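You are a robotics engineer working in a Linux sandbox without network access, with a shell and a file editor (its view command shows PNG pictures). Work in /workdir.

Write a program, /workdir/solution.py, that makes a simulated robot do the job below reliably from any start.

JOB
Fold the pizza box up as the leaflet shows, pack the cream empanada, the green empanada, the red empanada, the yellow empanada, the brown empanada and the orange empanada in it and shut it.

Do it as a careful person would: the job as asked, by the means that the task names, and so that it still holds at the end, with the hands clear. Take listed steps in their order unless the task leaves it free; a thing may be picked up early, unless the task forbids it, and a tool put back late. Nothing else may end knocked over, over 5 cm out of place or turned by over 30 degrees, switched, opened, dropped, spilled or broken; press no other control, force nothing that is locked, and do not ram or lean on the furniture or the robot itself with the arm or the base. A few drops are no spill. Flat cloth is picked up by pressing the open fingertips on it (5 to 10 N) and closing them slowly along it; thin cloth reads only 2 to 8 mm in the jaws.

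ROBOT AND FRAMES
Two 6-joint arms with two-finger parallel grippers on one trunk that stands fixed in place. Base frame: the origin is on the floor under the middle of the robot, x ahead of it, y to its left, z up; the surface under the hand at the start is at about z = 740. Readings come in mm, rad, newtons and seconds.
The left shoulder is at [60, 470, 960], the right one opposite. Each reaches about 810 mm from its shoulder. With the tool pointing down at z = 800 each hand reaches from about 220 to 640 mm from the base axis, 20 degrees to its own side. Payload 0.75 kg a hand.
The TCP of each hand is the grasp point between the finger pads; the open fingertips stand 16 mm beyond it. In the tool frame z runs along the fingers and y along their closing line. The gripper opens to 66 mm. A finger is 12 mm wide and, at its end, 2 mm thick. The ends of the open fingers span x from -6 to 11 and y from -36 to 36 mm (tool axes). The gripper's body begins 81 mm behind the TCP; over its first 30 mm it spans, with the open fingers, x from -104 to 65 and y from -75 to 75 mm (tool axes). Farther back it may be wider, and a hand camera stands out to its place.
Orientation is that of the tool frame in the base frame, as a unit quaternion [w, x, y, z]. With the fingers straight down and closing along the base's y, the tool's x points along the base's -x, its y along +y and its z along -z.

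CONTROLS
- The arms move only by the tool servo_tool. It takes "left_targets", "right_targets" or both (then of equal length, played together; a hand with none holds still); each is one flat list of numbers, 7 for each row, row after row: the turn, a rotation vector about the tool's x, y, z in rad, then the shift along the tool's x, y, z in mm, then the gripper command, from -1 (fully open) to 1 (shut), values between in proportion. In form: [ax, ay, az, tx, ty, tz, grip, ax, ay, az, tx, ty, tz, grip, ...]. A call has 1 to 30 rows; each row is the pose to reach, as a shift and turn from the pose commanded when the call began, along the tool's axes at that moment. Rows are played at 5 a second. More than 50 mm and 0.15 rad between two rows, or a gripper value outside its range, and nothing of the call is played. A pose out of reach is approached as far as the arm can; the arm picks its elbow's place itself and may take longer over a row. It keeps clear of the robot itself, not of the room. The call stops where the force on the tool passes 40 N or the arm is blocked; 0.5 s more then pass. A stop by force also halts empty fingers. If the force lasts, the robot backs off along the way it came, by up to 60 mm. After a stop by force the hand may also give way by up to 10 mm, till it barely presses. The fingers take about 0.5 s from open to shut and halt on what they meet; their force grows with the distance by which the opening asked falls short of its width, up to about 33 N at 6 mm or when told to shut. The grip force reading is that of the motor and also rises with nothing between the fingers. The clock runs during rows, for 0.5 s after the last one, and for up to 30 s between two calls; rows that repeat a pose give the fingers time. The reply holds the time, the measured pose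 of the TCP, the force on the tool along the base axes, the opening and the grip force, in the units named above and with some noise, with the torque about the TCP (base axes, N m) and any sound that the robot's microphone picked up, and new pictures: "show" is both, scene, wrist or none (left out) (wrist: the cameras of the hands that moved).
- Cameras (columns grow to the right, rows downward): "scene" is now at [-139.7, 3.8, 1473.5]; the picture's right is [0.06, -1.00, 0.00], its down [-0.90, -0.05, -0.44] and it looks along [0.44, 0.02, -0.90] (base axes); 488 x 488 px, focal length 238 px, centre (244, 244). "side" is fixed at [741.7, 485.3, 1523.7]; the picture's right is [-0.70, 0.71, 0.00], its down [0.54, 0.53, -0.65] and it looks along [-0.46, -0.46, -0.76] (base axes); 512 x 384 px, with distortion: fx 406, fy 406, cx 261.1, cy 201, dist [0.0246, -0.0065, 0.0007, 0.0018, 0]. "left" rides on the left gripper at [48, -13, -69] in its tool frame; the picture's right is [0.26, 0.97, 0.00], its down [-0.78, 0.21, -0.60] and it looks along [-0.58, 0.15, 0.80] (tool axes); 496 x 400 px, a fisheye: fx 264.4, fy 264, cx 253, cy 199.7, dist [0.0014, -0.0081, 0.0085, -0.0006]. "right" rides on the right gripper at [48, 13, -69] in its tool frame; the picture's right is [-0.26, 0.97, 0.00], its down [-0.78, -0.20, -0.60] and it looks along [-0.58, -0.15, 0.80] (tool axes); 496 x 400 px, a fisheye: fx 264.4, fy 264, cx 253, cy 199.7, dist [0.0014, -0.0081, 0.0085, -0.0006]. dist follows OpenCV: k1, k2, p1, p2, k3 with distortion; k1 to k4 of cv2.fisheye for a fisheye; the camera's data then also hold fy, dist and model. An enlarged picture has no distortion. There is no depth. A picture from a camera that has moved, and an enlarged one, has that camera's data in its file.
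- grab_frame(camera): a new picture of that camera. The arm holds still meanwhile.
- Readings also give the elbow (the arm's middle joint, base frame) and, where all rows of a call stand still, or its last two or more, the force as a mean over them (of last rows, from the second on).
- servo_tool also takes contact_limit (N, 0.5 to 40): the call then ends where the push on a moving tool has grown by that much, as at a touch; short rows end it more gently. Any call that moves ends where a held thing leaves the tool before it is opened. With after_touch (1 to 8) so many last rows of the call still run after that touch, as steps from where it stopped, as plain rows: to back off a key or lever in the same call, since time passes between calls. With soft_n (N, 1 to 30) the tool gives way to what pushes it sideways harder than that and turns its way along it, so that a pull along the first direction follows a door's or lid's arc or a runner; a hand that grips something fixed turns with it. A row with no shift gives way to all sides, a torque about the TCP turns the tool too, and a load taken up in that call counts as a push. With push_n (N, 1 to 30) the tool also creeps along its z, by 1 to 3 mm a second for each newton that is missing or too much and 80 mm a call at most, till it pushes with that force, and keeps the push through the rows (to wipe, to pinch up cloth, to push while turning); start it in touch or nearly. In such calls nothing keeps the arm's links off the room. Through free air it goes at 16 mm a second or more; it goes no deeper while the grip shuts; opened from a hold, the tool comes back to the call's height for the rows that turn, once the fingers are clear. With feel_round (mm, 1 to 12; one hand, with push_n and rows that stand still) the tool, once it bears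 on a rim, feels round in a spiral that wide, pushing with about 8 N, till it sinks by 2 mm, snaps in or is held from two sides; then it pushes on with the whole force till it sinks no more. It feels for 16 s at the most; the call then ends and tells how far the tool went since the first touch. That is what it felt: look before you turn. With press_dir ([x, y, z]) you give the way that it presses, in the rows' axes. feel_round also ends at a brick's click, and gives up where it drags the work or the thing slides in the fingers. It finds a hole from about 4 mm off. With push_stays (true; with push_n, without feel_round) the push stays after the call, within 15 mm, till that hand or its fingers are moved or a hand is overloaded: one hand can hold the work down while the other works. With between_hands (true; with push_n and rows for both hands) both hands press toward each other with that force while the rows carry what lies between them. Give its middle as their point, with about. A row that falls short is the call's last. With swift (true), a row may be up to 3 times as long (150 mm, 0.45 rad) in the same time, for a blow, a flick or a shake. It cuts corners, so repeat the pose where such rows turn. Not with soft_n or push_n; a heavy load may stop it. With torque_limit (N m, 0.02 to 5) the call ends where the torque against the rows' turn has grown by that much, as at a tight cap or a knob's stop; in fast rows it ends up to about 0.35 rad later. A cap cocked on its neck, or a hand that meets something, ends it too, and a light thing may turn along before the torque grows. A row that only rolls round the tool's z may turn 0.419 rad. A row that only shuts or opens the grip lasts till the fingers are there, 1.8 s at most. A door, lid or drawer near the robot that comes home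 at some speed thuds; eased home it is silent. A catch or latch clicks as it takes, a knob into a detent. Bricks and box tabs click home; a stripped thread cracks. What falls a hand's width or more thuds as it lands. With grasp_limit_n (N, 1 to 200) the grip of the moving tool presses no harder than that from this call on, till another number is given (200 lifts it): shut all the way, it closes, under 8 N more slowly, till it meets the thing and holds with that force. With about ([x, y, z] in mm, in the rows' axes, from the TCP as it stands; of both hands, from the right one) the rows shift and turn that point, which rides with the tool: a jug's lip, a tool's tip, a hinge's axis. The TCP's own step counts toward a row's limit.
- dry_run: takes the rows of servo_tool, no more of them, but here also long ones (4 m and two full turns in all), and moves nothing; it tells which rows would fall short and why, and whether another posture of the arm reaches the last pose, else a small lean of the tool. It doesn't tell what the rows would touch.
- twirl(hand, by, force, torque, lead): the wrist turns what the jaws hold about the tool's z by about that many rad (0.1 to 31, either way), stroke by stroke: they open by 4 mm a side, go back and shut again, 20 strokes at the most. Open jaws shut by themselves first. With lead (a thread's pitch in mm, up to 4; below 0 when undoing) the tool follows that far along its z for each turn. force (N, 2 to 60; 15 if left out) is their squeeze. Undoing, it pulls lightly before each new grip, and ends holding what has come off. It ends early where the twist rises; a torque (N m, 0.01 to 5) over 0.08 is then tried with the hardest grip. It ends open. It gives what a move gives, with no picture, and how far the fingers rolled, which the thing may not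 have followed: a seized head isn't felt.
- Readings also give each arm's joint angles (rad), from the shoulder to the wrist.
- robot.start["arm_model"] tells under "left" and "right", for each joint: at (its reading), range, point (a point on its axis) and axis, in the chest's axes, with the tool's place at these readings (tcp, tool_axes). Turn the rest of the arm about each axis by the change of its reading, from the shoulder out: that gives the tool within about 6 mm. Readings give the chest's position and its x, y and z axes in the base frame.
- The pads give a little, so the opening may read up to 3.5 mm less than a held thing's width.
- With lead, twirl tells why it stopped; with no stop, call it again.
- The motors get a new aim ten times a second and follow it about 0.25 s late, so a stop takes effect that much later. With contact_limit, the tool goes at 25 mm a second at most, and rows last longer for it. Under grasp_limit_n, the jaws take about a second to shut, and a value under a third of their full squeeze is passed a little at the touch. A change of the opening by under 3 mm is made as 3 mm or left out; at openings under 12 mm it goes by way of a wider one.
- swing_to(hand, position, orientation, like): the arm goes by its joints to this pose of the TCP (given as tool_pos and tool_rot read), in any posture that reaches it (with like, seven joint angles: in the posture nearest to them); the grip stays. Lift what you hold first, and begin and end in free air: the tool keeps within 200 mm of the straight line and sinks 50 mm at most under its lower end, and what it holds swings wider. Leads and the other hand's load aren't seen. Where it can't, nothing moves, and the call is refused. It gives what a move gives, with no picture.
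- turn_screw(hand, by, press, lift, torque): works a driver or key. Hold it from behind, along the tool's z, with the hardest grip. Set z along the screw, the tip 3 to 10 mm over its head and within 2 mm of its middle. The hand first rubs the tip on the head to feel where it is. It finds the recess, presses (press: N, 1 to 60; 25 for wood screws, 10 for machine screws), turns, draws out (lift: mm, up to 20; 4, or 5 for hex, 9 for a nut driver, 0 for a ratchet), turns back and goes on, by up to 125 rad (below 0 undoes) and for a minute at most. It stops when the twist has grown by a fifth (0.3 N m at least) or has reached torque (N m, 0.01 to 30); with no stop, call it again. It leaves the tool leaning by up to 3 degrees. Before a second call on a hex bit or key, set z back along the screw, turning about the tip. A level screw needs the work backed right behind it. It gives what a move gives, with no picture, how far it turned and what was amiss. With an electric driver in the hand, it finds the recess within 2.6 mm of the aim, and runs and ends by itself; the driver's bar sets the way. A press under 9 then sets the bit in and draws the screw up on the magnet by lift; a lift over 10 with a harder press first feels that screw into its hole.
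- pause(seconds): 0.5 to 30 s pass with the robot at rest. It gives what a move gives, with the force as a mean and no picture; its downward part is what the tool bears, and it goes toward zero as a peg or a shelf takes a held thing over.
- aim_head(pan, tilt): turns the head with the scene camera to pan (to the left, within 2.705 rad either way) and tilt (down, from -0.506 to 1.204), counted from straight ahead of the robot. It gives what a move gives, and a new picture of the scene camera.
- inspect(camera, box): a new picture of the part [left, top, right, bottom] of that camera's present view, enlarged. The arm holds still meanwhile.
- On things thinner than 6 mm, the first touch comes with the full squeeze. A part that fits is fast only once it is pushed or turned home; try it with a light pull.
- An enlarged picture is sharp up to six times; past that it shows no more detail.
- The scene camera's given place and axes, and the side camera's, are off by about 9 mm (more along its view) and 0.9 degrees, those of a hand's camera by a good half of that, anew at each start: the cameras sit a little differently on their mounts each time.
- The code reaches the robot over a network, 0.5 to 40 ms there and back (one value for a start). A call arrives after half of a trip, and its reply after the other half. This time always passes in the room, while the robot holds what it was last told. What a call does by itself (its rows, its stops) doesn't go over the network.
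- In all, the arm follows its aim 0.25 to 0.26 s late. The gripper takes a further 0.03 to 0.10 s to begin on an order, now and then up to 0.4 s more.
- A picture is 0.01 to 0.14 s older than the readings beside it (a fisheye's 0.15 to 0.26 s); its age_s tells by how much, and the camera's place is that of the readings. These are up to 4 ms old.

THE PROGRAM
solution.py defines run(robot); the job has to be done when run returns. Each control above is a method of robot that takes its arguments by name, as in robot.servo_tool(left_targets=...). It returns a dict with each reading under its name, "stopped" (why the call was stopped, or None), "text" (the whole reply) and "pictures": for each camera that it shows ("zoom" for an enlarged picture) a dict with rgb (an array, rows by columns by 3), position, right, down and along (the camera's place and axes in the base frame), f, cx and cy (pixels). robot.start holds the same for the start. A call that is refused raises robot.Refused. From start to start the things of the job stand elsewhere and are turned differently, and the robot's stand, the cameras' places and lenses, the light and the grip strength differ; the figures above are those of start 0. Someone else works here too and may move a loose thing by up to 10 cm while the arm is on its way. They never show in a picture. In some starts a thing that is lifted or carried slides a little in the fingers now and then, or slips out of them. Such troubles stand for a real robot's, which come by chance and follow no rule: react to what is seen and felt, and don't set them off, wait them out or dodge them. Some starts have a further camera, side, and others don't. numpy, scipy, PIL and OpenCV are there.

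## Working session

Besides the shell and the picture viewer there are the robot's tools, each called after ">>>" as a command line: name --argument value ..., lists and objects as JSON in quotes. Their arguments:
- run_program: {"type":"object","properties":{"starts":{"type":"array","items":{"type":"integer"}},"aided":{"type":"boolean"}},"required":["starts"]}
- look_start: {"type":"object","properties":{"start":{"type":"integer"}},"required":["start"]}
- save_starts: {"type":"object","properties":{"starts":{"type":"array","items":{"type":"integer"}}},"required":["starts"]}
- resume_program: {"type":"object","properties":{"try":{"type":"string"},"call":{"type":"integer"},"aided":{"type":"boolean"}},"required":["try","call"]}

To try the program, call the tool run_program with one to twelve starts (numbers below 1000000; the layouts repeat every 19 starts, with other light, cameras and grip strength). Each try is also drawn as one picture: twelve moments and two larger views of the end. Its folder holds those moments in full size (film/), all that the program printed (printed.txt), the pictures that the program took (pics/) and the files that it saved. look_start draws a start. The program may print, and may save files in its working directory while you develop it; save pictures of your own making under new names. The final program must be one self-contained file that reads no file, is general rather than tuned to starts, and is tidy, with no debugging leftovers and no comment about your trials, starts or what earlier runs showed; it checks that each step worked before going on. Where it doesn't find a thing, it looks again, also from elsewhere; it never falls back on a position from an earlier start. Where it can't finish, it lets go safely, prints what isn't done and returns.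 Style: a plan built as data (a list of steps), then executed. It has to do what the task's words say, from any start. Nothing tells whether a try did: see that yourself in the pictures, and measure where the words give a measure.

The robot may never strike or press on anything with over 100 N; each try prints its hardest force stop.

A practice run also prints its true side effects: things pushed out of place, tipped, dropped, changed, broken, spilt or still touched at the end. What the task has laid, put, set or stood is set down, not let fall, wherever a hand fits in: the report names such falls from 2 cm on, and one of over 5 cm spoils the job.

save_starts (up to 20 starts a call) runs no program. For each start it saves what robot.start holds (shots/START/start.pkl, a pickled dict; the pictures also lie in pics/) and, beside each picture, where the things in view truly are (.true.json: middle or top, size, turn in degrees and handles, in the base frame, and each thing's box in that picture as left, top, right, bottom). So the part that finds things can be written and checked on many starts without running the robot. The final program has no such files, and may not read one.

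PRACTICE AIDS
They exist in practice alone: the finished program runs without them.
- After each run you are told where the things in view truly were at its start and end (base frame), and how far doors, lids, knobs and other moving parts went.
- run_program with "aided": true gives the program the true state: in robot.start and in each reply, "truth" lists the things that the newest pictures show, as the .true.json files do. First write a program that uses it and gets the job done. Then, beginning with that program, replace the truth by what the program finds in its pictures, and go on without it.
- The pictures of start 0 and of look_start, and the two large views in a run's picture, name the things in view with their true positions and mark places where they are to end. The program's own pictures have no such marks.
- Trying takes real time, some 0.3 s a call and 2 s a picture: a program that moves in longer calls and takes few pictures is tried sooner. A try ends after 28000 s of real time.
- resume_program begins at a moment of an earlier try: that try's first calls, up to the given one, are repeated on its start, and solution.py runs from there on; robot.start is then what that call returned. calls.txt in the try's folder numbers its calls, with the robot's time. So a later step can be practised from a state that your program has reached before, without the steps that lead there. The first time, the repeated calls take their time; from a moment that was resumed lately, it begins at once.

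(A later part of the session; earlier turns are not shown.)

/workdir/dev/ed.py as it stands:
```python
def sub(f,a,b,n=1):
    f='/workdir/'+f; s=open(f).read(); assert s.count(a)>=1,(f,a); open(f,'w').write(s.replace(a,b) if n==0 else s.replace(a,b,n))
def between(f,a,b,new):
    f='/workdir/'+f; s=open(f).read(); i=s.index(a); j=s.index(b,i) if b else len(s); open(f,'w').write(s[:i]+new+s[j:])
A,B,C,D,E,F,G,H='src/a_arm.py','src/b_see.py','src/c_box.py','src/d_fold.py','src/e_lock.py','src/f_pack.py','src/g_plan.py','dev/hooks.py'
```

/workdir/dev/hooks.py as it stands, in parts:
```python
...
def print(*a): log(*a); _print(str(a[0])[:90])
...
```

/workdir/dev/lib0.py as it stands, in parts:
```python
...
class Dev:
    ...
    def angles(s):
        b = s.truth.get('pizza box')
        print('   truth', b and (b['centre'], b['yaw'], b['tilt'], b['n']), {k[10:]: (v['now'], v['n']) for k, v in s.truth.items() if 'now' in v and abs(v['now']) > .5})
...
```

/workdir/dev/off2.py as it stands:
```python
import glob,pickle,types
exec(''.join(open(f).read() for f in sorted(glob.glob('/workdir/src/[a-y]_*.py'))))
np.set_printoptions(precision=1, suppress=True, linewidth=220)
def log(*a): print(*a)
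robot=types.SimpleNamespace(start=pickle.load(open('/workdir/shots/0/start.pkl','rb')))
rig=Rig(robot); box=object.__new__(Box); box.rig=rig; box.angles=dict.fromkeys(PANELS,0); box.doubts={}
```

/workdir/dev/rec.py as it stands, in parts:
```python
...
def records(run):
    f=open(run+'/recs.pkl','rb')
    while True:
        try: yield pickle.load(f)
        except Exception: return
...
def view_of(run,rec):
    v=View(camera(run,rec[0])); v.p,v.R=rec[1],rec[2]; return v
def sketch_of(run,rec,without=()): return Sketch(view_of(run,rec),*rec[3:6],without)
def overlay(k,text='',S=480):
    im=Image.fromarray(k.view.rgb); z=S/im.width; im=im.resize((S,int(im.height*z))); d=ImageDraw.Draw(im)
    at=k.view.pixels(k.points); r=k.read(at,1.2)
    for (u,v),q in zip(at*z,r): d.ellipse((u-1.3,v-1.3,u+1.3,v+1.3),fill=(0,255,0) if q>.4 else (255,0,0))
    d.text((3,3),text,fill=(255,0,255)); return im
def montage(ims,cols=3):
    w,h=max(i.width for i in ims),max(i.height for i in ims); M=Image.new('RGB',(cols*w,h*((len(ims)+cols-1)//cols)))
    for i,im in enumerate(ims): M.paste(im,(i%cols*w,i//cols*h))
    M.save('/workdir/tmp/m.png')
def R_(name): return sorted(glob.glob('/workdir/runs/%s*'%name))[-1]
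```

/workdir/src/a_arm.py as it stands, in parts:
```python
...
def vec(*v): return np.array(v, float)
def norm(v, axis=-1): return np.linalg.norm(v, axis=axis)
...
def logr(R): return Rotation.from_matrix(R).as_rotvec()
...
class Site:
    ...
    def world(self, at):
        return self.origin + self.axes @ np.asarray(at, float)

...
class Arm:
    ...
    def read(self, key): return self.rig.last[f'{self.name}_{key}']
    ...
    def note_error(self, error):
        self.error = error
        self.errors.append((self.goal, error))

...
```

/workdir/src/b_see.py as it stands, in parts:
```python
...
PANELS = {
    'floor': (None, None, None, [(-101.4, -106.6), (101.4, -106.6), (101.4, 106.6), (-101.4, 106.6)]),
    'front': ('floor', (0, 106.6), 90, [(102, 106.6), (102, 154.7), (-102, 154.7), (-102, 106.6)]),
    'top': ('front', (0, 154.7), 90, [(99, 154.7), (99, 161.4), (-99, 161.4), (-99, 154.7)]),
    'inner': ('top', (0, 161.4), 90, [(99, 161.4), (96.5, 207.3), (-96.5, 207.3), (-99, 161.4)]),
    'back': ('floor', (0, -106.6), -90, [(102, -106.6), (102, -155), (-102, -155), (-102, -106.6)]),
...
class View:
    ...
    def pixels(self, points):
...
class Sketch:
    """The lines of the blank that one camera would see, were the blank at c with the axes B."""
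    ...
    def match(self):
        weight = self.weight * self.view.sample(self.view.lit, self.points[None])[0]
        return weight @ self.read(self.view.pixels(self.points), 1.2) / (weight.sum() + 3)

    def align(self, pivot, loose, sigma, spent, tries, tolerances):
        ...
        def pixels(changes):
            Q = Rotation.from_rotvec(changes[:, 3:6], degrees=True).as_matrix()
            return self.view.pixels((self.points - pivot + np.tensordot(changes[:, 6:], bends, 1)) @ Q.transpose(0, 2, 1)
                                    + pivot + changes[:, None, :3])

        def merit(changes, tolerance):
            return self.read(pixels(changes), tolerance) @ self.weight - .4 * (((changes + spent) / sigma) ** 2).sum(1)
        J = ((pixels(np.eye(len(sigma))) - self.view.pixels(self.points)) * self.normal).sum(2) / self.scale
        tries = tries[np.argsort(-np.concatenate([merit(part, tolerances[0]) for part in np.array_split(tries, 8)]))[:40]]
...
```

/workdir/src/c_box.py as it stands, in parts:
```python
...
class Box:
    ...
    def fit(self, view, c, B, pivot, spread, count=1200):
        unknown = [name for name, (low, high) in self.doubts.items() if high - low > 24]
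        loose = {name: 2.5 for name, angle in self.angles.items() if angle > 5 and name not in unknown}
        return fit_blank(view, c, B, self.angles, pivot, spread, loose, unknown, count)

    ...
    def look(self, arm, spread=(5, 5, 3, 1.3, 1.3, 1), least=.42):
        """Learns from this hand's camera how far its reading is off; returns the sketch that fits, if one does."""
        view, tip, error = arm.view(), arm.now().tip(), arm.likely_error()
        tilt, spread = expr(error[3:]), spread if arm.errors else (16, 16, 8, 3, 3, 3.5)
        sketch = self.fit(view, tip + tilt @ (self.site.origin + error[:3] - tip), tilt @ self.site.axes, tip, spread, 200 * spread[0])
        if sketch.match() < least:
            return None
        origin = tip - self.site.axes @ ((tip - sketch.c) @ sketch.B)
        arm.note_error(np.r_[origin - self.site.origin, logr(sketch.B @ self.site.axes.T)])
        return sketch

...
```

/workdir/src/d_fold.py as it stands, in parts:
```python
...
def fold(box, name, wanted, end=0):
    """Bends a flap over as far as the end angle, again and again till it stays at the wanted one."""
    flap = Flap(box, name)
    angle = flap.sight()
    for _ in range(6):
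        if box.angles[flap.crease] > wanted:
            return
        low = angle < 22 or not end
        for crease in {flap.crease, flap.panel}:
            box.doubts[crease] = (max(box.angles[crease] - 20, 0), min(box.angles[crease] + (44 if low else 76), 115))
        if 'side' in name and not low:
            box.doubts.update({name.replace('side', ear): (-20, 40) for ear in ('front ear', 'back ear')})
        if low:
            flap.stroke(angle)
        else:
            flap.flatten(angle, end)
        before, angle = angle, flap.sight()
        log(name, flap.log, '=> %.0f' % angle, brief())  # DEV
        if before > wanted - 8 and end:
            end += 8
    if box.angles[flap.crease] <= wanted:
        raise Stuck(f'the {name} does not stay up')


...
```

```bash
cd /workdir; cat src/f_pack.py src/g_plan.py; cat dev/hooks.py; cat dev/x0.py dev/x1.py dev/mk.sh dev/ed.py dev/l.sh dev/k.sh dev/j.sh
```

```text
# ---------------------------------------------------------------- packing

SLOTS = dict(zip(COLOURS, [vec(u, v, 0) for u, v in ((51, -44), (-51, -44), (0, -44), (51, 40), (0, 40), (-51, 40))]))
HAND_OVER = SLOTS['orange']
SOFT_GRIP, CARRY = 5, 70
# the hand's lean along the empanada, its cant across it and its skew, the plainest first
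HOLDS = sorted(itertools.product((0, 10, 20, 30, 42), (0, 7, -7), (0, 14, -14)), key=lambda hold: np.abs(hold) @ (1, 1.5, .9))


def find_all(box):
    whole = box.head.whole()
    middle = np.median([spot(whole, name, vec(470, 100), 250)[1] for name in COLOURS], 0)
    view = box.head.zoom(middle, 220)
    return {name: spot(view, name, middle, 150)[1] for name in COLOURS}


def free_blank(box):
    """If the sheet lies on the blank's end, the left hand holds it between the empanadas while the right one draws the blank out."""
    def covered():
        return -box.table.room(np.array([box.site.world((u, 207, 0)) for u in range(-96, 97, 12)]), True).min()
    arm, depth = box.rig.left, covered()
    if depth > 0:
        empanadas = np.array(list(find_all(box).values()))
        places = empanadas.mean(0) + grid(*[np.arange(-44, 45, 4)] * 2, 0).reshape(-1, 3)
        place = max(places, key=lambda at: min(norm(empanadas - at).min(), 44) + box.site.local(at)[1] / 10)
        R = rx(-12) @ DOWN
        arm.travel(ROOM.pose(place + Z * 110, R, 0))
        arm.go(ROOM.pose(place + Z * 25, R, 0), free=True)
        arm.bear(arm.touch(ROOM.pose(place + Z * 6, R, 0, force=-5 * Z), 35))
        drag(box, box.site.world((0, -depth - 35, 0))[:2], 30)
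        arm.go(ROOM.pose(place + Z * 110, R, 0), free=True)
        box.search()
        box.table = Table(box.head.whole(), box.site.origin)
        if covered() > 0:
            raise Stuck('the sheet still lies on the blank')


def find(box, colour):
    """Where an empanada lies and the way of its straight edge, as the scene camera shows it."""
    for arm in box.rig.arms:
        arm.park()
    box.empanadas = box.empanadas or find_all(box)
    near = box.empanadas[colour]
    for within, least in ((24, .28), (130, .33), (300, .33)):
        score, place, way = spot(box.head.zoom(near, max(within + 60, 200)), colour, near, within)
        log('find', colour, within, '%.2f' % score, place, way, nearest(place))  # DEV
        if score > least:
            box.empanadas[colour] = place
            return place, way
    raise Stuck(f'the {colour} empanada is not to be seen')


def plan_carry(box, place, way, slot, turned=90):
    """The hand, its posture and its turns at the empanada and at the slot that make the easiest carry; None if there is none."""
    for least, (lean, cant, skew) in itertools.product((.14, .06), HOLDS):
        choices = []
        for arm, flip, flop in itertools.product(box.rig.arms, (0, 180), (0, 180)):
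            at_slot = rz(turned + flop) @ rx(cant) @ ry(-min(lean, 30)) @ DOWN
            start = ROOM.pose(place, rz(way + flip + skew) @ rx(cant) @ ry(-lean) @ DOWN, OPEN)
            end = box.site.pose(slot, at_slot, OPEN)
            if start.clears_platform() and end.clears_platform():
                ease, posture = arm.ease([start, *(start.blend(end, t).moved(Z * CARRY) for t in (0, .33, .67, 1)), end])
                choices.append((min(ease, .4 - norm(logr(start.R.T @ end.R)) / 50), arm, posture, start.R, at_slot, slot))
        if choices and max(map(first, choices)) > least:
            return max(choices, key=first)[1:]
    return None


def plan_relay(box, place, way):
    """A carry to the free place on the sheet that is nearest to the right arm, and turned for that arm's longest reach."""
    shoulder = box.site.local(box.rig.right.points[0])
    slot = min((box.site.local(at) * (1, 1, 0) + Z for at in [place, *box.vacant]), key=lambda at: norm(at - shoulder))
    return plan_carry(box, place, way, slot, bearing(slot - shoulder))


def carry(box, colour, way, arm, posture, at_pick, in_box, slot):
    place, site = box.empanadas[colour], Site(arm.error[:3], tilt=expr(arm.error[3:]))
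    arm.travel(site.pose(place + Z * 110, at_pick, OPEN), posture)
    site.tilt = expr(arm.likely_error()[3:])
    arm.go(site.pose(place + Z * 50, at_pick, OPEN), free=True)
    view, tip = arm.view(), arm.now().tip()
    view.R, view.p = site.tilt.T @ view.R, site.local(tip + (view.p - tip) @ site.tilt)
    score, place, seen = spot(view, colour, place, 26)
    log('near', colour, arm.name, '%.2f' % score, place, seen, nearest(place), 'lean %.0f' % np.degrees(np.arccos(-at_pick[2, 2])), slot)  # DEV
    if score < .28 or abs(sind(seen - way)) > .4:
        raise Stuck(f'the {colour} empanada is not where it was')
    R = rz(wrap(2 * (seen - way)) / 4) @ at_pick
    arm.go(site.pose(place + Z * 22, R, 62), site.pose(place + Z * 4, R, 62), step=12, free=True)
    rest = arm.touch(site.pose(place, R, 62), 15).moved(Z * 3)
    grasp = Pose(rest.p, rest.R, 36, jaw=0)
    arm.go(rest, rows=2)
    arm.go(grasp, grasp, rows=5, jaw_step=OPEN, grasp_limit_n=SOFT_GRIP)
    log('   grasp', site.local(arm.now().tip()), 'w%.1f g%.1f' % (arm.now().w, arm.grip()))  # DEV
    site = box.site_for(arm)
    if (arm.now().w < 20 or arm.go(grasp.moved(Z * CARRY), step=14, slips=0)
            or arm.go(site.pose(slot + Z * CARRY, in_box, 36, jaw=0), step=24, free=True, slips=0) or arm.now().w < 20):
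        raise Stuck(f'the {colour} empanada has slipped')
    if not box.look(arm, (8, 8, 3, 1, 1, 1), .4) and box.track(spread=(50, 50, .5, .2, .2, 6)):
        arm.go(box.site_for(arm).pose(slot + Z * CARRY, in_box, 36, jaw=0), step=24, free=True)
        box.look(arm, (8, 8, 3, 1, 1, 1), .4)
    site = box.site_for(arm)
    arm.go(*(site.pose(slot + Z * z, in_box, 36, jaw=0) for z in (CARRY - 15, 25)), step=14, free=True)
    arm.go(site.pose(slot + Z * 5, in_box, 36, jaw=0), step=7)
    log('   set', site.local(arm.now().tip()), 'w%.1f g%.1f' % (arm.now().w, arm.grip()), arm.force())  # DEV
    w = arm.now().w + 11
    box.empanadas[colour] = box.site.world(slot + Z * 7)
    arm.go(*(site.pose(slot + Z * z, in_box, w) for z in (5, 30, 110)), rows=3, free=True)


def pack(box, colour):
    """Carries an empanada to its slot, by way of the last slot where no one hand reaches both it and its own."""
    for _ in range(4):
        place, way = find(box, colour)
        box.search()
        if norm((box.site.local(place) - SLOTS[colour])[:2]) < 16:
            return
        plan = plan_carry(box, place, way, SLOTS[colour]) or plan_carry(box, place, way, HAND_OVER) or plan_relay(box, place, way)
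        if not plan:
            raise Stuck(f'the {colour} empanada is out of reach')
        carry(box, colour, way, *plan)
        box.vacant += [place] * bool(box.site.local(place)[1] > FRONT[1])
    raise Stuck(f'the {colour} empanada does not stay in its place')


def count(box):
    """Packs again whatever has not stayed in the box."""
    for colour in COLOURS:
        pack(box, colour)


# ---------------------------------------------------------------- the plan

Step = collections.namedtuple('Step', 'name need act arguments', defaults=[()])

AT_FRONT = [(-45, 135), (-10, 115)]
AT_LID = [(-60, -370), (70, -370)]


def side_steps(side, end, beyond, nearest):
    """The long crease is too stiff to start from flat, so the side is first lifted by a raised ear."""
    ear, corner, edge = (vec(*FLAPS[f'{side} {part}'][2]) for part in (f'{end} ear', 'corner', 'side'))
    out = np.sign(edge) * (1, 0)
    need = Need([corner + beyond * out, edge + beyond * out], clear=[(-out[0] * u, v) for u, v in ((135, 160), (147, -200), (147, -340))],
                firm=[corner + 9 * out, edge + 9 * out, ear * (1, 1.07)], nearest=nearest)
    return [Step(f'lift the {side} {end} ear', need, fold, (f'{side} {end} ear', 12)),
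            Step(f'start the {side} side', need, fold, (f'{side} corner', 9)),
            Step(f'raise the {side} side', need, fold, (f'{side} side', 82, 165))]


def wing_steps(side, e, wrist):
    flat = Need([(e * 180, v) for v in (-315, -275)], clear=[(-e * 128, v) for v in (100, -100, -350)], firm=[(e * 100, -295)],
                nearest=350 + 110 * e)
    return [Step(f'bend the {side} wing up', Need([(e * 160, -310), wrist]), bend, (f'{side} wing', 28, 112)),
            Step(f'fold the {side} wing in', flat, fold, (f'{side} wing', 87, 180))]


PLAN = [
    Step('find the blank', None, survey),
    Step('draw the blank clear of the sheet', None, free_blank),
    *side_steps('far', 'back', 9, 440),
    *side_steps('near', 'front', 19, 240),
    Step('turn the near front ear in', Need([(-148, 65)]), turn_in, (Ear, 'near front ear', 62)),
    Step('turn the near back ear in', Need([(-148, -65)]), turn_in, (Ear, 'near back ear', 56)),
    Step('turn the far back ear in', Need([(148, -65)]), turn_in, (Ear, 'far back ear', 56)),
    Step('turn the far front ear in', Need([(148, 65)]), turn_in, (Ear, 'far front ear', 62)),
    Step('crease the inner wall', Need([(-20, 218), (20, 218)]), fold, ('inner', 52, 135)),
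    Step('raise the front wall', Need([(70, 10), (-70, 10)], [(-20, 195), (20, 195), (0, 150)]), raise_front),
    Step('roll the front wall over', Need([(130, 70), (-70, 0)], AT_FRONT, firm=[(-72, 105), (-72, 0)]), roll_over),
    Step('tuck the far back ear in', Need([(135, -86), (-50, -86)]), turn_in, (Tuck, 'far back ear', 84)),
    Step('tuck the near back ear in', Need([(-110, -86), (70, -86)]), turn_in, (Tuck, 'near back ear', 84)),
    Step('bend the back wall up', Need([(-60, -140), (70, -140)], AT_FRONT + [(-10, 10)]), tip_tray),
    *wing_steps('far', 1, (215, -465)),
    *wing_steps('near', -1, (-190, -400)),
    Step('fold the flap in', Need([*AT_LID, (0, -490)]), bend, ('flap', 46, 118)),
    Step('raise the back wall', Need([*AT_LID, (0, -490), (0, 0)]), raise_back),
    Step('slide the box to the sheet', Need([(-90, -60), (-90, 60), (70, -60), *AT_LID], AT_FRONT + [(0, -44)], stretch=.25), Box.search),
    *(Step(f'pack the {colour} empanada', None, pack, (colour,)) for colour in COLOURS),
    Step('count the empanadas', None, count),
    Step('shut the lid', None, shut),
]
TRIES = 4


def run(robot):
    rig = Rig(robot)
    box = Box(rig)
    for number, step in enumerate(PLAN):
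        for attempt in range(TRIES):
            try:
                begin(box, step, attempt)  # DEV
                if attempt and box.table:
                    box.search()
                if step.need:
                    arrange(box, [later.need for later in PLAN[number:] if later.need])
                step.act(box, *step.arguments)
                break
            except (Stuck, robot.Refused) as trouble:
                reason = trouble
                log('TROUBLE', trouble)  # DEV
                for arm in rig.arms[::-1]:
                    arm.withdraw()
        else:
            print(f'Stopped, because {reason}. Not done: ' + '; '.join(step.name for step in PLAN[number:]) + '.')
            break
    for arm in rig.arms:
        with contextlib.suppress(Stuck, robot.Refused):
            arm.park()
    finish(box)  # DEV

# ---- development hooks
import pickle, os, time, sys, traceback
np.set_printoptions(precision=1, suppress=True, linewidth=220)
TRUE = {'far side': 'left side', 'near side': 'right side', 'far wing': 'left lid wing', 'near wing': 'right lid wing', 'flap': 'lid flap', 'front': 'front wall', 'top': 'wall top', 'inner': 'inner wall', 'back': 'back wall', 'lid': 'lid',
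        'far front ear': 'left front ear', 'near front ear': 'right front ear', 'far back ear': 'left back ear', 'near back ear': 'right back ear'}
LOG, T0, TRACE, FALLBACK, LIMIT, RIG, BOX, TROUBLES = open('log.txt', 'w'), time.time(), (), False, 5000, None, None, []
_print = print
def log(*a):
    if a[0] == 'TROUBLE': TROUBLES.append('%s:%s' % (STEP, str(a[1])[:40]))
    _print(RIG and RIG.n, *a, file=LOG, flush=True)
def print(*a): log(*a); _print(str(a[0])[:90])
class Enough(BaseException): pass
def short(k): return ''.join(w[0] for w in k.split()) if ' ' in k else k
_init, _call = Rig.__init__, Rig.call
def _note(s, r):
    s.n += 1
    if s.n:
        for l in r['text'].split('\n'):
            if not l.startswith(('time:', 'left_', 'right_', 'chest', 'head pan', 'right joints allow', 'left joints allow', 'stops so far', 'a new picture')) and 'right_tool_pos' in r and l.strip(): log('   !', l[:150])
    for t in r.get('truth') or []: s.truth[t['name']] = dict(t, n=s.n)
    if r.get('truth'): s.things = r['truth']
    for k, p in (r.get('pictures') or {}).items(): p['file'] = '%03d_%s' % (s.n, k); s.n and _print(p['file'], file=open('pics.txt', 'a'))
    return r
def _rig_init(s, robot):
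    global RIG
    if 'arm_model' not in robot.start: robot.start['arm_model'] = pickle.load(open('/workdir/shots/0/start.pkl', 'rb'))['arm_model']
    RIG = s; s.n = -1; s.truth = {}; s.things = []; _note(s, robot.start); _init(s, robot)
Rig.__init__ = _rig_init
def _timed_call(s, tool, **k):
    if time.time() - T0 > LIMIT: raise Enough('time')
    try: return _note(s, _call(s, tool, **k))
    except s.robot.Refused as e: s.n += 1; log('   ! refused', tool, str(e)[:200]); raise
Rig.call = _timed_call
def truesite():
    b = RIG.truth['pizza box']; return Site(vec(*b['centre'][:2], 743), rz(b['yaw'] - 180))
def trueangle(name, age=3):
    t = RIG.truth.get('pizza box ' + TRUE[name])
    if t and t['n'] >= RIG.n - age: return t['now']
    t = RIG.truth.get('pizza box lid')
    if name == 'back' and t and t['n'] >= RIG.n - age:
        c = truesite().local(vec(*t['centre'])) - FRONT
        return min(np.arange(-4, 100, 1.), key=lambda b: norm(on_panel({'back': b, 'lid': t['now']}, 'lid', -256.5, -1.5) - c[1:]))
def brief(keys=TRUE, age=3):
    b = RIG.truth.get('pizza box')
    if b is None: return ''
    out = '[%d %d %d t%d%s]' % (*b['centre'][:2], b['yaw'] % 360 - 180, b['tilt'], '' if b['n'] >= RIG.n - age else "'")
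    for k in keys:
        a, t = trueangle(k, age), RIG.truth.get('pizza box ' + TRUE[k])
        if a is not None and abs(a) > 2: out += ' %s=%.0f' % (short(k), a)
        elif a is None and t and abs(t['now']) > 2: out += " %s=%.0f'" % (short(k), t['now'])
    return out
def nearest(p):
    es = [t for t in RIG.things if t['name'] == 'empanada']
    if not es: return ''
    t = min(es, key=lambda t: norm(vec(*t['centre']) - p)); return 'true-%s yaw %.0f tilt %.0f' % (vec(*t['centre']) - p, t['yaw'] % 360, t['tilt'])
def _rec(k): return (k.view.camera['file'], k.view.p, k.view.R, k.c, k.B, k.angles)
_fit, _measure, _track, _look, _go, _arrange = Box.fit, Box.measure, Box.track, Box.look, Arm.go, arrange
RECS = open('recs.pkl', 'wb')
def fit(s, view, c, B, pivot, spread, count=1200):
    k = s.lastfit = _fit(s, view, c, B, pivot, spread, count)
    pickle.dump(('fit', RIG.n, _rec(k), (c, B, pivot, spread, count), dict(s.angles), dict(s.doubts), RIG.truth.get('pizza box'), {n: trueangle(n) for n in TRUE if n != 'back'}), RECS); return k
def measure(s, *ks, **o):
    d = dict(s.doubts); _measure(s, *ks, **o); T = {n: trueangle(n) for n in d}
    if d:
        pickle.dump(('measure', RIG.n, [_rec(k) for k in ks], d, T, dict(s.angles)), RECS); RECS.flush()
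        log('   measure', *['%s %.0f/%s' % (short(n), s.angles[n], '?' if T[n] is None else '%.0f%s' % (T[n], ' BAD' * int(abs(T[n] - s.angles[n]) > 7 and n not in ('top', 'inner')))) for n in d])
    for n in d:
        if FALLBACK and T[n] is not None and abs(T[n] - s.angles[n]) > 7 and n not in ('top', 'inner'): s.angles[n] = T[n]
def track(s, *a, **k):
    r = _track(s, *a, **k); e = ''
    if RIG.truth.get('pizza box', {}).get('n') == RIG.n: e = '%s %.1f' % ((s.site.origin - truesite().origin)[:2], bearing((truesite().axes.T @ s.site.axes)[:, 0]))
    log('   track %.2f' % s.lastfit.match(), 'WEAK' * (not r), np.round(s.site.origin[:2]), '%.0f' % bearing(s.site.axes[:, 0]), 'err', e); return r
def look(s, arm, *a, **k):
    r = _look(s, arm, *a, **k); log('   look', arm.name, '%.2f' % s.lastfit.match(), 'WEAK' * (not r), arm.error[:3], np.degrees(arm.error[3:])); return r
def go(s, *a, **k):
    r = _go(s, *a, **k); f = sys._getframe(1); name = f.f_code.co_name
    if any(t in STEP for t in TRACE) and ARRANGED and name not in ('travel', 'touch'):
        RIG.call('inspect', camera='scene', box=TRACEBOX); site = BOX.site_for(s).sub(FRONT)
        keys = [k for k in TRUE if k in STEP or k == STEP.split()[2] + ' side'] if 'ear in' in STEP else ('front', 'top', 'inner', 'far front ear', 'near front ear', 'far side', 'near side') if 'front wall' in STEP else ('top', 'back', 'lid', 'flap', 'far wing', 'near wing')
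        log('      >', name, s.name[0], np.round(site.local(s.now().tip(getattr(f.f_locals.get('self'), 'inner', 1 if s.name == 'left' or 'front wall' not in STEP else -1)))), 'w%.0f g%.0f F%s' % (s.now().w, s.grip(), np.round(s.force())) + ' q%.1f' % s.joints()[4] * int(s.joints()[4] < .3), brief(keys, 0), 'STOP' * bool(r))
    return r
def arrange(box, needs):
    global ARRANGED
    ARRANGED = False; _arrange(box, needs); ARRANGED = True; _box(box)
    here = vec(*box.site.origin[:2], bearing(box.site.axes[:, 0]))[None]; _dump(box); log('arranged', here[0], 'strain %.1f crowd %.1f' % (strain(box, here, needs[0])[0], crowding(box, here)[0]))
def _box(box):
    global TRACEBOX
    u = View(box.head.picture, box.head.shift, box.head.Q).pixels(box.site.world((0, 70, 30) if 'front wall' in STEP else (0, -60, 60))); h = 42 if 'front wall' in STEP else 70; TRACEBOX = [int(v) for v in (*u - h, *u + h)]
Box.fit, Box.measure, Box.track, Box.look, Arm.go = fit, measure, track, look, go
def _plain(v):
    if isinstance(v, (Pose, Site, Table)): return ('#', type(v).__name__, {k: _plain(x) for k, x in vars(v).items()})
    if isinstance(v, (list, tuple)): return type(v)(_plain(x) for x in v)
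    if isinstance(v, dict): return {k: _plain(x) for k, x in v.items()}
    return v
def _back(v):
    if isinstance(v, tuple) and len(v) == 3 and isinstance(v[0], str) and v[0] == '#':
        o = object.__new__(globals()[v[1]]); vars(o).update(_back(v[2])); return o
    if isinstance(v, (list, tuple)): return type(v)(_back(x) for x in v)
    if isinstance(v, dict): return {k: _back(x) for k, x in v.items()}
    return v
STEP, ARRANGED, RESUME, TRACEBOX = '', True, None, None
def begin(box, step, attempt):
    global STEP, BOX, ARRANGED
    STEP, BOX, ARRANGED = step.name, box, True; _box(box); _dump(box)
    log('STEP', step.name, attempt or '', 'sim %.0f real %.0f' % (RIG.last['time'], time.time() - T0), brief(age=9999))
def _dump(box):
    pickle.dump([_plain({k: v for k, v in vars(o).items() if k not in ('rig', 'head', 'lastfit', 'robot', 'arms', 'left', 'right', 'last')}) for o in (RIG, RIG.left, RIG.right, box, box.head)], open(f'state_{RIG.n}.pkl', 'wb'))
_box_init = Box.__init__
def _box_start(s, rig):
    if not RESUME: return _box_init(s, rig)
    s.rig, s.head = rig, object.__new__(Head); s.head.rig = rig
    for o, p in zip((rig, rig.left, rig.right, s, s.head), pickle.load(open('/workdir/runs/%s/state_%d.pkl' % RESUME, 'rb'))): vars(o).update(_back(p))
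Box.__init__ = _box_start
def finish(box):
    box.head.zoom(box.site.world((0, -30, 30)), 200); log('END sim %.0f real %.0f' % (RIG.last['time'], time.time() - T0), brief())
def only(*keys): PLAN[:] = [s for k in keys for s in PLAN if k in s.name]
def between(a, b=None):
    names = [s.name for s in PLAN]; i = lambda k: next(j for j, n in enumerate(names) if k in n); PLAN[:] = PLAN[i(a):b and i(b) + 1]
def setup(robot): pass
def once():
    act = PLAN[-1].act
    def just_once(box, *a):
        try: act(box, *a)
        except Stuck as e: log('TROUBLE', e); finish(box); raise Enough('once')
    PLAN[-1] = PLAN[-1]._replace(act=just_once); PLAN.append(Step('the end now', None, lambda box: None))
_run = run
def run(robot):
    setup(robot)
    try: _run(robot)
    except Enough as e: log('ENOUGH', e); _print('enough at', STEP)
    except Exception: log(traceback.format_exc()); _print('CRASH', traceback.format_exc()[-70:].strip())
    _print(len(TROUBLES), 'troubles')
FALLBACK=True; LIMIT=7000; TRACE=('roll the front','shut')
RESUME=('133_start24',1285); FALLBACK=True; TRACE=('back wall','shut')
def setup(robot): between('shut'); once()
#!/bin/sh
cd /workdir; cat src/[a-y]_*.py dev/hooks.py "$@" > solution.py; python3 -m py_compile solution.py
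def sub(f,a,b,n=1):
    f='/workdir/'+f; s=open(f).read(); assert s.count(a)>=1,(f,a); open(f,'w').write(s.replace(a,b) if n==0 else s.replace(a,b,n))
def between(f,a,b,new):
    f='/workdir/'+f; s=open(f).read(); i=s.index(a); j=s.index(b,i) if b else len(s); open(f,'w').write(s[:i]+new+s[j:])
A,B,C,D,E,F,G,H='src/a_arm.py','src/b_see.py','src/c_box.py','src/d_fold.py','src/e_lock.py','src/f_pack.py','src/g_plan.py','dev/hooks.py'
#!/bin/sh
# l.sh RUN from to [width]
awk -v a=$2 -v b=$3 '$1>=a && $1<=b' /workdir/runs/$1*/log.txt | sed 's/  */ /g; s/\. / /g; s/\.\]/]/g; s/\[ /[/g; s/(the readings are.*//; s/stopped in row/row/; s/the force on the tool passed its//' | cut -c1-${4:-190}
#!/bin/sh
# k.sh RUN from to : compact trace
sh /workdir/dev/l.sh $1 $2 $3 170 | grep -v -E "track|look [a-z]* 0\...? \[|> press r|> bear r" | sed 's/ t0//; s/front=/f/; s/top=/t/; s/inner=/i/; s/ ffe=/ e/; s/ nfe=/,/; s/ fs=/ s/; s/ ns=/,/; s/ > / /'
#!/bin/sh
sh /workdir/dev/k.sh $1 $2 $3 | grep -v -E " find | grasp | set | near " | sed -E "s/ s[89].'?,[89].'?//; s/ f89'? t8.'? i9.'?//; s/ e90'?,90'?//; s/ t8[5-9]'?//; s/ fbe.*//; s/ fw=/ w/; s/ nw=/,/; s/back=/b/; s/lid=/l/; s/flap=/f/"
```

```bash
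cd /workdir; cat dev/rec.py; cat dev/s.py; cat dev/ov.py; ls dev; ls runs | tail -30; nproc; df -h . | tail -1
```

```text
"""offline access to recorded fits and measures"""
exec(open('/workdir/dev/off2.py').read())
import json,os,sys
from PIL import Image,ImageDraw
def records(run):
    f=open(run+'/recs.pkl','rb')
    while True:
        try: yield pickle.load(f)
        except Exception: return
@functools.lru_cache(None)
def files(run):
    allp=sorted(glob.glob(f'{run}/pics/*.png'),key=lambda f:int(os.path.basename(f).split('_')[0]))
    return dict(zip(open(run+'/pics.txt').read().split()[::-1],allp[::-1]))
def camera(run,name):
    f=files(run)[name]; cam=json.load(open(f[:-4]+'.json')); cam['rgb']=np.array(Image.open(f).convert('RGB')); cam['file']=name; return cam
def view_of(run,rec):
    v=View(camera(run,rec[0])); v.p,v.R=rec[1],rec[2]; return v
def sketch_of(run,rec,without=()): return Sketch(view_of(run,rec),*rec[3:6],without)
def overlay(k,text='',S=480):
    im=Image.fromarray(k.view.rgb); z=S/im.width; im=im.resize((S,int(im.height*z))); d=ImageDraw.Draw(im)
    at=k.view.pixels(k.points); r=k.read(at,1.2)
    for (u,v),q in zip(at*z,r): d.ellipse((u-1.3,v-1.3,u+1.3,v+1.3),fill=(0,255,0) if q>.4 else (255,0,0))
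    d.text((3,3),text,fill=(255,0,255)); return im
def montage(ims,cols=3):
    w,h=max(i.width for i in ims),max(i.height for i in ims); M=Image.new('RGB',(cols*w,h*((len(ims)+cols-1)//cols)))
    for i,im in enumerate(ims): M.paste(im,(i%cols*w,i//cols*h))
    M.save('/workdir/tmp/m.png')
def R_(name): return sorted(glob.glob('/workdir/runs/%s*'%name))[-1]
#!/usr/bin/env python3
"""s.py RUN : one line per step"""
import sys,glob,re
for d in sorted(glob.glob('/workdir/runs/%s*'%sys.argv[1])):
    out=''
    for l in open(d+'/log.txt'):
        m=re.match(r'(\d+) STEP (.*?) (\d?) sim (\d+)',l)
        if m: out+=' | %s%s@%s'%(''.join(w[0] for w in m[2].split() if w!='the'),m[3],m[1]); continue
        m=re.match(r'\d+ ([a-z ]+?) (c |flatten|land|w\d).*=> (-?\d+)',l)
        if m: out+=' %s%s'%({'c ':'s','flatten':'f','land':''}.get(m[2],'b'),m[3])
        elif 'TROUBLE' in l: out+=' T<%s>'%l.split('TROUBLE')[1].strip()[4:26]
        elif 'passed its limit' in l: out+='!'
        elif 'out of reach' in l: out+='R'
        elif 'BAD' in l: out+='?'
        elif 'WEAK' in l: out+='w'
        elif ' END ' in l or 'ENOUGH' in l or 'Error' in l: out+=' '+l.strip()[:60]
    print(d.split('/')[-1],out)
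exec(open('/workdir/dev/rec.py').read())
ims=[]
for a in sys.argv[1:]:
    r,n=a.split(':'); run=R_(r)
    rec=[x for x in records(run) if x[0]=='fit' and x[1]==int(n)][-1]
    unknown=[name for name,(lo,hi) in rec[5].items() if hi-lo>24]
    k=sketch_of(run,rec[2],unknown); ims.append(overlay(k,'%s %.2f'%(a,k.match()),420)); print(a,k.c,rec[3][0],rec[6] and rec[6]['centre'],{n:round(v) for n,v in k.angles.items() if abs(v-rec[4][n])>3})
montage(ims,min(3,len(ims)))
cal.py
core.py
e1.py
e10.py
e11.py
e12.py
e13.py
e2.py
e3.py
e4.py
e5.py
e6.py
e7.py
e8.py
e9.py
ed.py
fit.py
fitlib.py
fits.py
fits2.py
hooks.py
j.sh
k.sh
kin.py
l.sh
lib0.py
m.py
maps.py
mk.sh
names.py
off.py
off2.py
ov.py
p1.py
p2.py
p3.py
p4.py
p5.py
p6.py
p7.py
plansim.py
prim.py
rec.py
s.py
s1.py
see.py
t.py
t1.py
t10.py
t11.py
t12.py
t13.py
t14.py
t15.py
t2.py
t3.py
t4.py
t5.py
t6.py
t7.py
t8.py
t9.py
top.py
u1.py
u2.py
u3.py
w1.py
x0.py
x1.py
120_start28
121_start24
122_start24
123_start24
124_start24
125_start24
126_start24
127_start24
128_start24
129_start24
130_start24
131_start24
132_start24
133_start24
134_start24
135_start24
136_start24
137_start24
138_start38
138_start39
138_start40
138_start41
138_start42
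138_start44
138_start45
138_start46
138_start48
138_start51
138_start52
138_start54
2
/dev/vda        252G  6.4G   75G   8% /
```

```bash
cd /workdir; cp -r src old/src8; cat > tmp/e.py <<'EOF'
exec(open('dev/ed.py').read())
between(C,"    def measure(self, *sketches, keep_doubts=False):","        self.doubts = self.doubts if keep_doubts",'''    def best_angles(self, *sketches):
        """The angles of the doubtful creases that fit these pictures best, found crease by crease with a few rivals kept."""
        rivals, names = [(0, {})], [name for name in PANELS if name in self.doubts]
        for i, name in enumerate(names):
            tried, peaks = np.arange(self.doubts[name][0], self.doubts[name][1] + 1, 2), []
            for _, found in rivals:
                merits = vec(*(sum(Sketch(k.view, k.c, k.B, {**k.angles, **found, name: angle}, names[i + 1:]).merit() for k in sketches)
                               for angle in tried))
                for angle, merit in zip(tried, merits):
                    near = np.abs(tried - angle) < 7
                    if merit == merits[near].max():
                        peaks.append((merit, {**found, name: np.average(tried[near], weights=np.exp(merits[near] - merit))}))
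            rivals = [peak for peak in sorted(peaks, key=first)[-3:] if peak[0] > max(map(first, peaks)) - 6]
        return rivals[-1][1]

    def measure(self, *sketches, keep_doubts=False):
        self.angles.update(self.best_angles(*sketches))
''')
EOF
python3 tmp/e.py; cat dev/off2.py; cat > tmp/t_meas.py <<'EOF'
exec(open('/workdir/dev/rec.py').read())
import time
box=object.__new__(Box)
n=bo=bn=0; t0=time.time()
for run in sorted(glob.glob('/workdir/runs/138_*'))[int(sys.argv[1])::2]:
    for r in records(run):
        if r[0]!='measure' or len(r[3])<2: continue
        box.doubts=r[3]; ks=[sketch_of(run,k) for k in r[2]]
        new=box.best_angles(*ks); n+=1
        bad=lambda A:[k for k in r[3] if r[4][k] is not None and abs(A[k]-r[4][k])>7 and k not in('top','inner')]
        bo+=bool(bad(r[5])); bn+=bool(bad(new))
        if any(abs(new[k]-r[5][k])>5 for k in new):
            print(run[-2:],r[1],' '.join('%s %.0f>%.0f/%s'%(''.join(w[0] for w in k.split()) if ' ' in k else k,r[5][k],new[k],'?' if r[4][k] is None else round(r[4][k])) for k in new if abs(new[k]-r[5][k])>5),flush=True)
print(n,bo,bn,time.time()-t0)
EOF
(python3 tmp/t_meas.py 0 > tmp/o0 2>&1 &  python3 tmp/t_meas.py 1 > tmp/o1 2>&1; wait); cat tmp/o0 tmp/o1
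```

```text
import glob,pickle,types
exec(''.join(open(f).read() for f in sorted(glob.glob('/workdir/src/[a-y]_*.py'))))
np.set_printoptions(precision=1, suppress=True, linewidth=220)
def log(*a): print(*a)
robot=types.SimpleNamespace(start=pickle.load(open('/workdir/shots/0/start.pkl','rb')))
rig=Rig(robot); box=object.__new__(Box); box.rig=rig; box.angles=dict.fromkeys(PANELS,0); box.doubts={}
42 506 front 17>6/0
52 599 front 16>6/0 inner 60>66/75
132 14 12 273.52146196365356
44 1258 lid 45>97/58 flap 34>50/54
172 18 18 322.4779040813446
```

```bash
cd /workdir; grep BAD runs/138_*/log.txt | sed 's/runs.138_start//; s/.log.txt//; s/  */ /g; s/measure //' | awk '{printf "%s | ", $0} END {print ""}' | fold -w 4000
```

```text
39:194 fs 93/93 ffe -2/-38 BAD fbe 6/-38 BAD | 39:1119 back 90/90 lid 62/49 BAD flap 50/? | 39:1169 back 89/89 lid 88/? flap 90/105 BAD | 40:202 fs 95/96 ffe -4/-44 BAD fbe -0/-44 BAD | 40:345 ns 90/92 nfe -2/-34 BAD nbe -18/-34 BAD | 40:1099 back 90/91 lid 68/49 BAD flap 48/52 | 40:1117 back 91/89 lid 76/? flap 109/99 BAD | 40:1125 back 91/88 lid 93/94 flap 74/85 BAD | 40:1138 back 91/88 lid 92/94 flap 75/85 BAD | 41:1108 back 88/87 lid 82/? flap 95/106 BAD | 41:1111 back 90/87 lid 92/94 flap 67/86 BAD | 42:506 front 17/0 BAD inner 60/67 ffe 67/68 nfe 74/76 | 44:195 fs 95/94 ffe 1/-39 BAD fbe 3/-39 BAD | 44:1184 back 90/90 lid 70/48 BAD flap 51/54 | 44:1223 back 90/86 lid 76/65 BAD flap 54/54 | 44:1258 back 90/72 BAD lid 45/58 BAD flap 34/54 BAD | 44:1284 back 57/? lid 44/? flap 63/54 BAD | 44:1300 back 85/68 BAD lid 44/59 BAD flap 26/54 BAD | 44:1303 back 85/69 BAD lid 44/59 BAD flap 49/54 | 46:189 fs 89/90 ffe -19/-28 BAD fbe 6/-28 BAD | 48:229 fs 92/92 ffe 3/-35 BAD fbe 6/-35 BAD | 48:377 ns 64/68 nfe 13/10 nbe 22/0 BAD | 48:1119 back 91/91 lid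 66/46 BAD flap 43/? | 48:1146 back 88/87 lid 88/? flap 96/106 BAD | 48:1162 back 89/88 lid 93/94 flap 73/85 BAD | 51:318 ns 90/90 nfe -4/-29 BAD nbe -18/-29 BAD | 51:1192 back 90/91 lid 68/46 BAD flap 45/51 | 51:1228 back 88/87 lid 68/57 BAD flap 47/51 | 51:1267 back 88/88 lid 94/94 flap 98/85 BAD | 52:201 fs 91/92 ffe 6/-33 BAD fbe 5/-33 BAD | 52:599 front 16/0 BAD inner 60/75 ffe 67/68 nfe 74/75 | 54:251 fs 92/93 ffe 4/-35 BAD fbe -18/-35 BAD | 
```

```bash
cd /workdir; python3 dev/s.py 138_start54; grep -n -E "look|STEP|TROUB" runs/138_start54/log.txt | awk -F: '{print $2}' | awk '$1>300' | sed 's/  */ /g' | cut -c1-90 | tail -42
```

```text
138_start54  | fb@2 | dbcos@16 | lfbe@16 s1 s2 s14 | sfs@128 s26 | rfs@156 s23 f29! f82? f92 | lnfe@251 s13 | sns@280!! s24 | rns@334 s24!!!! f70 T<near side does not sta> | rns1@447 f83 | tnfei@483w T<box is not where it wa> | tnfei1@492w T<box is not where it wa> | tnfei2@504w T<box is not where it wa> | tnfei3@516w T<box is not where it wa> 531 END sim 802 real 1210 [505 -530 3 t0] fs=92 ns=84 ffe=-1
309 look right 0.53 [7.1 6.2 1.6] [3.8 2. 0.5]
312 look right 0.53 [8.6 2.8 0.1] [ 3.8 2.4 -0.7]
334 look right 0.52 [6.2 7.1 1.6] [3.7 1.8 0.4]
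334 STEP raise the near side sim 488 real 755 [488 -523 3 t0] fs=93 ns=11 ffe=-24 nfe=18 f
339 look right 0.58 [ 2.2 4.2 -1.1] [ 2.7 3.5 -0.3]
342 look right 0.40 [3.1 3.5 0.8] [ 1.7 3.2 -1.4]
365 look right 0.60 [1.7 4.2 0.1] [ 2.8 4. -0.2]
368 look right 0.44 [3.3 4.4 0.4] [ 1.8 3.1 -1.3]
381 look right 0.61 [ 2.1 3.9 -0.8] [ 2.7 3.9 -0.3]
384 look right 0.47 [3.3 4. 0.4] [ 1.6 3.3 -1.3]
396 look right 0.62 [2.5 3.8 0.3] [ 2.9 4. -0.3]
399 look right 0.48 [3.3 4.6 0.2] [ 1.6 3.1 -1.3]
413 look right 0.61 [2.5 3.7 0.7] [ 2.9 4. -0.4]
416 look right 0.47 [3.3 4.4 0.2] [ 1.9 3.3 -1.3]
429 look right 0.61 [ 2.7 5.2 -1. ] [ 2.5 3.9 -0.3]
432 look right 0.49 [3.6 4.2 0.3] [ 1.9 3.6 -1.3]
447 look right 0.64 [ 6.4 6.2 -1.6] [ 2.4 4.4 -0.7]
447 TROUBLE the near side does not stay up
447 STEP raise the near side 1 sim 666 real 1033 [499 -524 19 t0] fs=92 ns=71 ffe=-9 nfe=8
455 look right 0.68 [8.4 9.3 0.2] [ 3.8 2.6 -0.1]
466 look right 0.64 [ 4.6 4.4 -1. ] [ 2.7 4. -0.5]
469 look right 0.51 [ 5.4 3.4 -0.3] [ 2.1 3.6 -1.4]
483 look right 0.61 [ 7.5 5.2 -2.4] [ 2.4 4.4 -0.7]
483 STEP turn the near front ear in sim 720 real 1111 [505 -530 3 t0] fs=92 ns=84 ffe=-10 
488 look right 0.56 [35.4 7.6 1.7] [ 4.2 -1.9 -0.5]
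491 look right 0.29 WEAK [35.4 7.6 1.7] [ 4.2 -1.9 -0.5]
491 TROUBLE the box is not where it was
492 STEP turn the near front ear in 1 sim 737 real 1129 [505 -530 3 t0] fs=92 ns=84 ffe=-1
500 look right 0.64 [34.2 6.2 2.8] [ 4. -2.1 -0.1]
503 look right 0.27 WEAK [34.2 6.2 2.8] [ 4. -2.1 -0.1]
503 TROUBLE the box is not where it was
504 STEP turn the near front ear in 2 sim 757 real 1154 [505 -530 3 t0] fs=92 ns=84 ffe=-1
512 look right 0.65 [34.9 5.9 3.4] [ 4.1 -2.1 -0.3]
515 look right 0.27 WEAK [34.9 5.9 3.4] [ 4.1 -2.1 -0.3]
515 TROUBLE the box is not where it was
516 STEP turn the near front ear in 3 sim 778 real 1179 [505 -530 3 t0] fs=92 ns=84 ffe=-1
524 look right 0.65 [34.7 5.5 3.7] [ 4.2 -2.2 -0.2]
527 look right 0.28 WEAK [34.7 5.5 3.7] [ 4.2 -2.2 -0.2]
527 TROUBLE the box is not where it was
```

```bash
cd /workdir; cat > tmp/e.py <<'EOF'
exec(open('dev/ed.py').read())
sub(B,"""            return self.read(pixels(changes), tolerance) @ self.weight - .4 * (((changes + spent) / sigma) ** 2).sum(1)
""","""            surprise = ((changes + spent) / sigma) ** 2
            return self.read(pixels(changes), tolerance) @ self.weight - (.3 * surprise + .1 * surprise ** 2).sum(1)
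""")
sub(C,"""        if sketch.match() < least:
            return None
        origin = tip - self.site.axes @ ((tip - sketch.c) @ sketch.B)
        arm.note_error(np.r_[origin - self.site.origin, logr(sketch.B @ self.site.axes.T)])
""","""        shift = tip - self.site.world((tip - sketch.c) @ sketch.B)
        if sketch.match() < least or norm(shift - error[:3]) > 5 + 2 * max(spread[0], 7):
            return None
        arm.note_error(np.r_[shift, logr(sketch.B @ self.site.axes.T)])
""")
sub(D,"(-20, 40) for ear","(-50, 40) for ear")
sub(D,"""    for _ in range(6):
        if box.angles[flap.crease] > wanted:
            return
        low = angle < 22 or not end
""","""    for least in (27, 27, 22, 27, 22, 22):
        if box.angles[flap.crease] > wanted:
            return
        low = angle < least or not end
""")
EOF
python3 tmp/e.py; cat > tmp/t_fit.py <<'EOF'
exec(open('/workdir/dev/rec.py').read())
import time
for name in sys.argv[1:]:
    run=R_(name); n=0; t0=time.time()
    for r in records(run):
        if r[0]!='fit' or r[3][4]>5000: continue
        box.angles,box.doubts=r[4],r[5]; v=view_of(run,r[2])
        k=box.fit(v,*r[3]); n+=1
        piv=r[3][2]; d=((piv-k.c)@k.B-(piv-r[2][3])@r[2][4])
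        if norm(d)>3.5:
            old=Sketch(v,*r[2][3:6],[a for a,(lo,hi) in r[5].items() if hi-lo>24])
            print(name[-2:],r[1],r[2][0][4:],d,'%.2f>%.2f'%(old.match(),k.match()),r[3][3][0],flush=True)
    print(name,n,time.time()-t0)
EOF
(python3 tmp/t_fit.py 138_start54 138_start44 > tmp/o0 2>&1 &  python3 tmp/t_fit.py 138_start38 138_start46 > tmp/o1 2>&1; wait); cat tmp/o0 tmp/o1; python3 dev/s.py 138 | grep -o -E "\| (rfs|rns|ciw|ffwi|fnwi)[0-9]?@[^|]*" | sed 's/@[0-9]*//' | tr -d '\n'
```

```text
54 488 right [20.9 -2.2 -0.9] 0.56>0.40 8
54 491 right [-0.8  4.1  5.5] 0.29>0.26 5
138_start54 105 76.83222103118896
44 1187 _zoom [ 3.4  8.2 -0.1] 0.36>0.38 14
44 1226 _zoom [-0.3 14.1 -0. ] 0.43>0.47 14
138_start44 241 220.56975626945496
38 391 right [ -0.1 -10.7  -0.9] 0.33>0.29 3
138_start38 199 161.84662246704102
138_start46 185 167.2116575241089
| rfs s28 f59 f83 | rns s34 f70 f88 | ciw s12 s27 f59 | ffwi f94 | fnwi f96 | rfs s28 f65 f77? f93 | rns s29 f66 f73 f76 f86 | ciw s18 s41 f79 | ffwi f93 | fnwi f87 f104 | rfs s27 f55 f78? f95 | rns s28 f66 f78? f90 | ciw s22 s25 f62 | ffwi f91 | fnwi f79 f104 | rfs s33 f65 f87 | rns! f61 f74R f89 | ciw s15 s36 f83 | ffwi f90 | fnwi f90 | rfs s32 f62 f82 | rns s32 f68 f85 | ciw s11 s30 f70 | rfs s29! f55 f80? f95 | rns s32! f79 f79 f86 | ciw s15 s52 f81 | ffwi f91 | fnwi f93 | rfs s28 f61 f84 | rns! s28 f62 f78 f88 | ciw s16 s48 f76 | rfs s29 f71!? f89 | rns s34 f65 f75 f79 f85 | ciw s13 s26 f74 | rfs s47 f58 f76? f92 | rns s30w? f64 f84 | ciw s18 s50 f82 | ffwi f94 | fnwi f96 | rfs! f66 f89 | rns s34 f68? f90 | ciw s18 s36 f75 | ffwi f96 | fnwi f92 | rfs s24 f61 f77? f91 | rns s30 f62 f84 | ciw s1 s1 s2! s20! s36 f73 | rfs s23 f29! f82? f92 | rns s24!!!! f70 T<near side does not sta> | rns1 f83 
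```

```bash
cd /workdir; cat > dev/refit.py <<'EOF'
exec(open('/workdir/dev/rec.py').read())
ims=[]
for a in sys.argv[1:]:
    r,n=a.split(':'); run=R_(r)
    r=[x for x in records(run) if x[0]=='fit' and x[1]==int(n)][-1]
    box.angles,box.doubts=r[4],r[5]; k=box.fit(view_of(run,r[2]),*r[3]); piv=r[3][2]
    ims.append(overlay(k,'%s %.2f'%(a,k.match()),480)); print(a,(piv-r[3][0])@r[3][1]-(piv-k.c)@k.B,np.degrees(logr(k.B@r[3][1].T)),'%.2f %.1f'%(k.match(),k.merit()),{n:round(v) for n,v in k.angles.items() if abs(v)>3})
montage(ims,min(3,len(ims)))
EOF
python3 dev/refit.py 138_start54:488 138_start54:483 138_start38:391; sh dev/l.sh 138_start54 480 491 200;  sh dev/l.sh 138_start38 384 400 200
```

```text
138_start54:488 [10.4  4.3  2.9] [ 1.1 -2.8 -1.8] 0.40 7.7 {'far side': 93, 'far front ear': -35, 'far back ear': -35, 'near side': 85, 'near front ear': -3, 'near back ear': -4}
138_start54:483 [ 3.8  0.6 -2.2] [-0.1  0.8  0. ] 0.61 33.0 {'far side': 92, 'far front ear': -35, 'far back ear': -35, 'near side': 70, 'near front ear': 8}
138_start38:391 [-6.1  2.3  0.6] [-0.   0.2 -0.1] 0.29 -2.9 {'far side': 83, 'far front ear': -7, 'near front ear': 8}
481 track 0.61 [497 -533] 2 err [-8.3 -2.7] -0.9
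483 look right 0.61 [7.5 5.2 -2.4] [2.4 4.4 -0.7]
483 measure ns 83/84 nfe -3/-2 nbe -4/-4
483 near side flatten to 162 d39 w15/14 g7 F 11,25 12,28 11,26 9,23 16,27 => 83 [505 -530 3 t0] fs=92 ns=84 ffe=-10 fbe=-35' nbe=-4
483 STEP turn the near front ear in sim 720 real 1111 [505 -530 3 t0] fs=92 ns=84 ffe=-10 fbe=-35 nbe=-4
483 arranged [496.7 -532.7 2.1] strain 0.0 crowd 0.0
486 track 0.60 [497 -533] 2 err [-8.3 -2.8] -0.9
488 look right 0.56 [35.4 7.6 1.7] [4.2 -1.9 -0.5]
491 look right 0.29 WEAK [35.4 7.6 1.7] [4.2 -1.9 -0.5]
491 TROUBLE the box is not where it was
386 track 0.62 [401 -127] 0 err [0.7 -7.2] 0.2
388 look right 0.55 [1.8 -2.2 -0 ] [-3.4 -1.4 -0.1]
391 look right 0.33 [0 5.7 1.5] [1.2 -2.4 -0.4]
```

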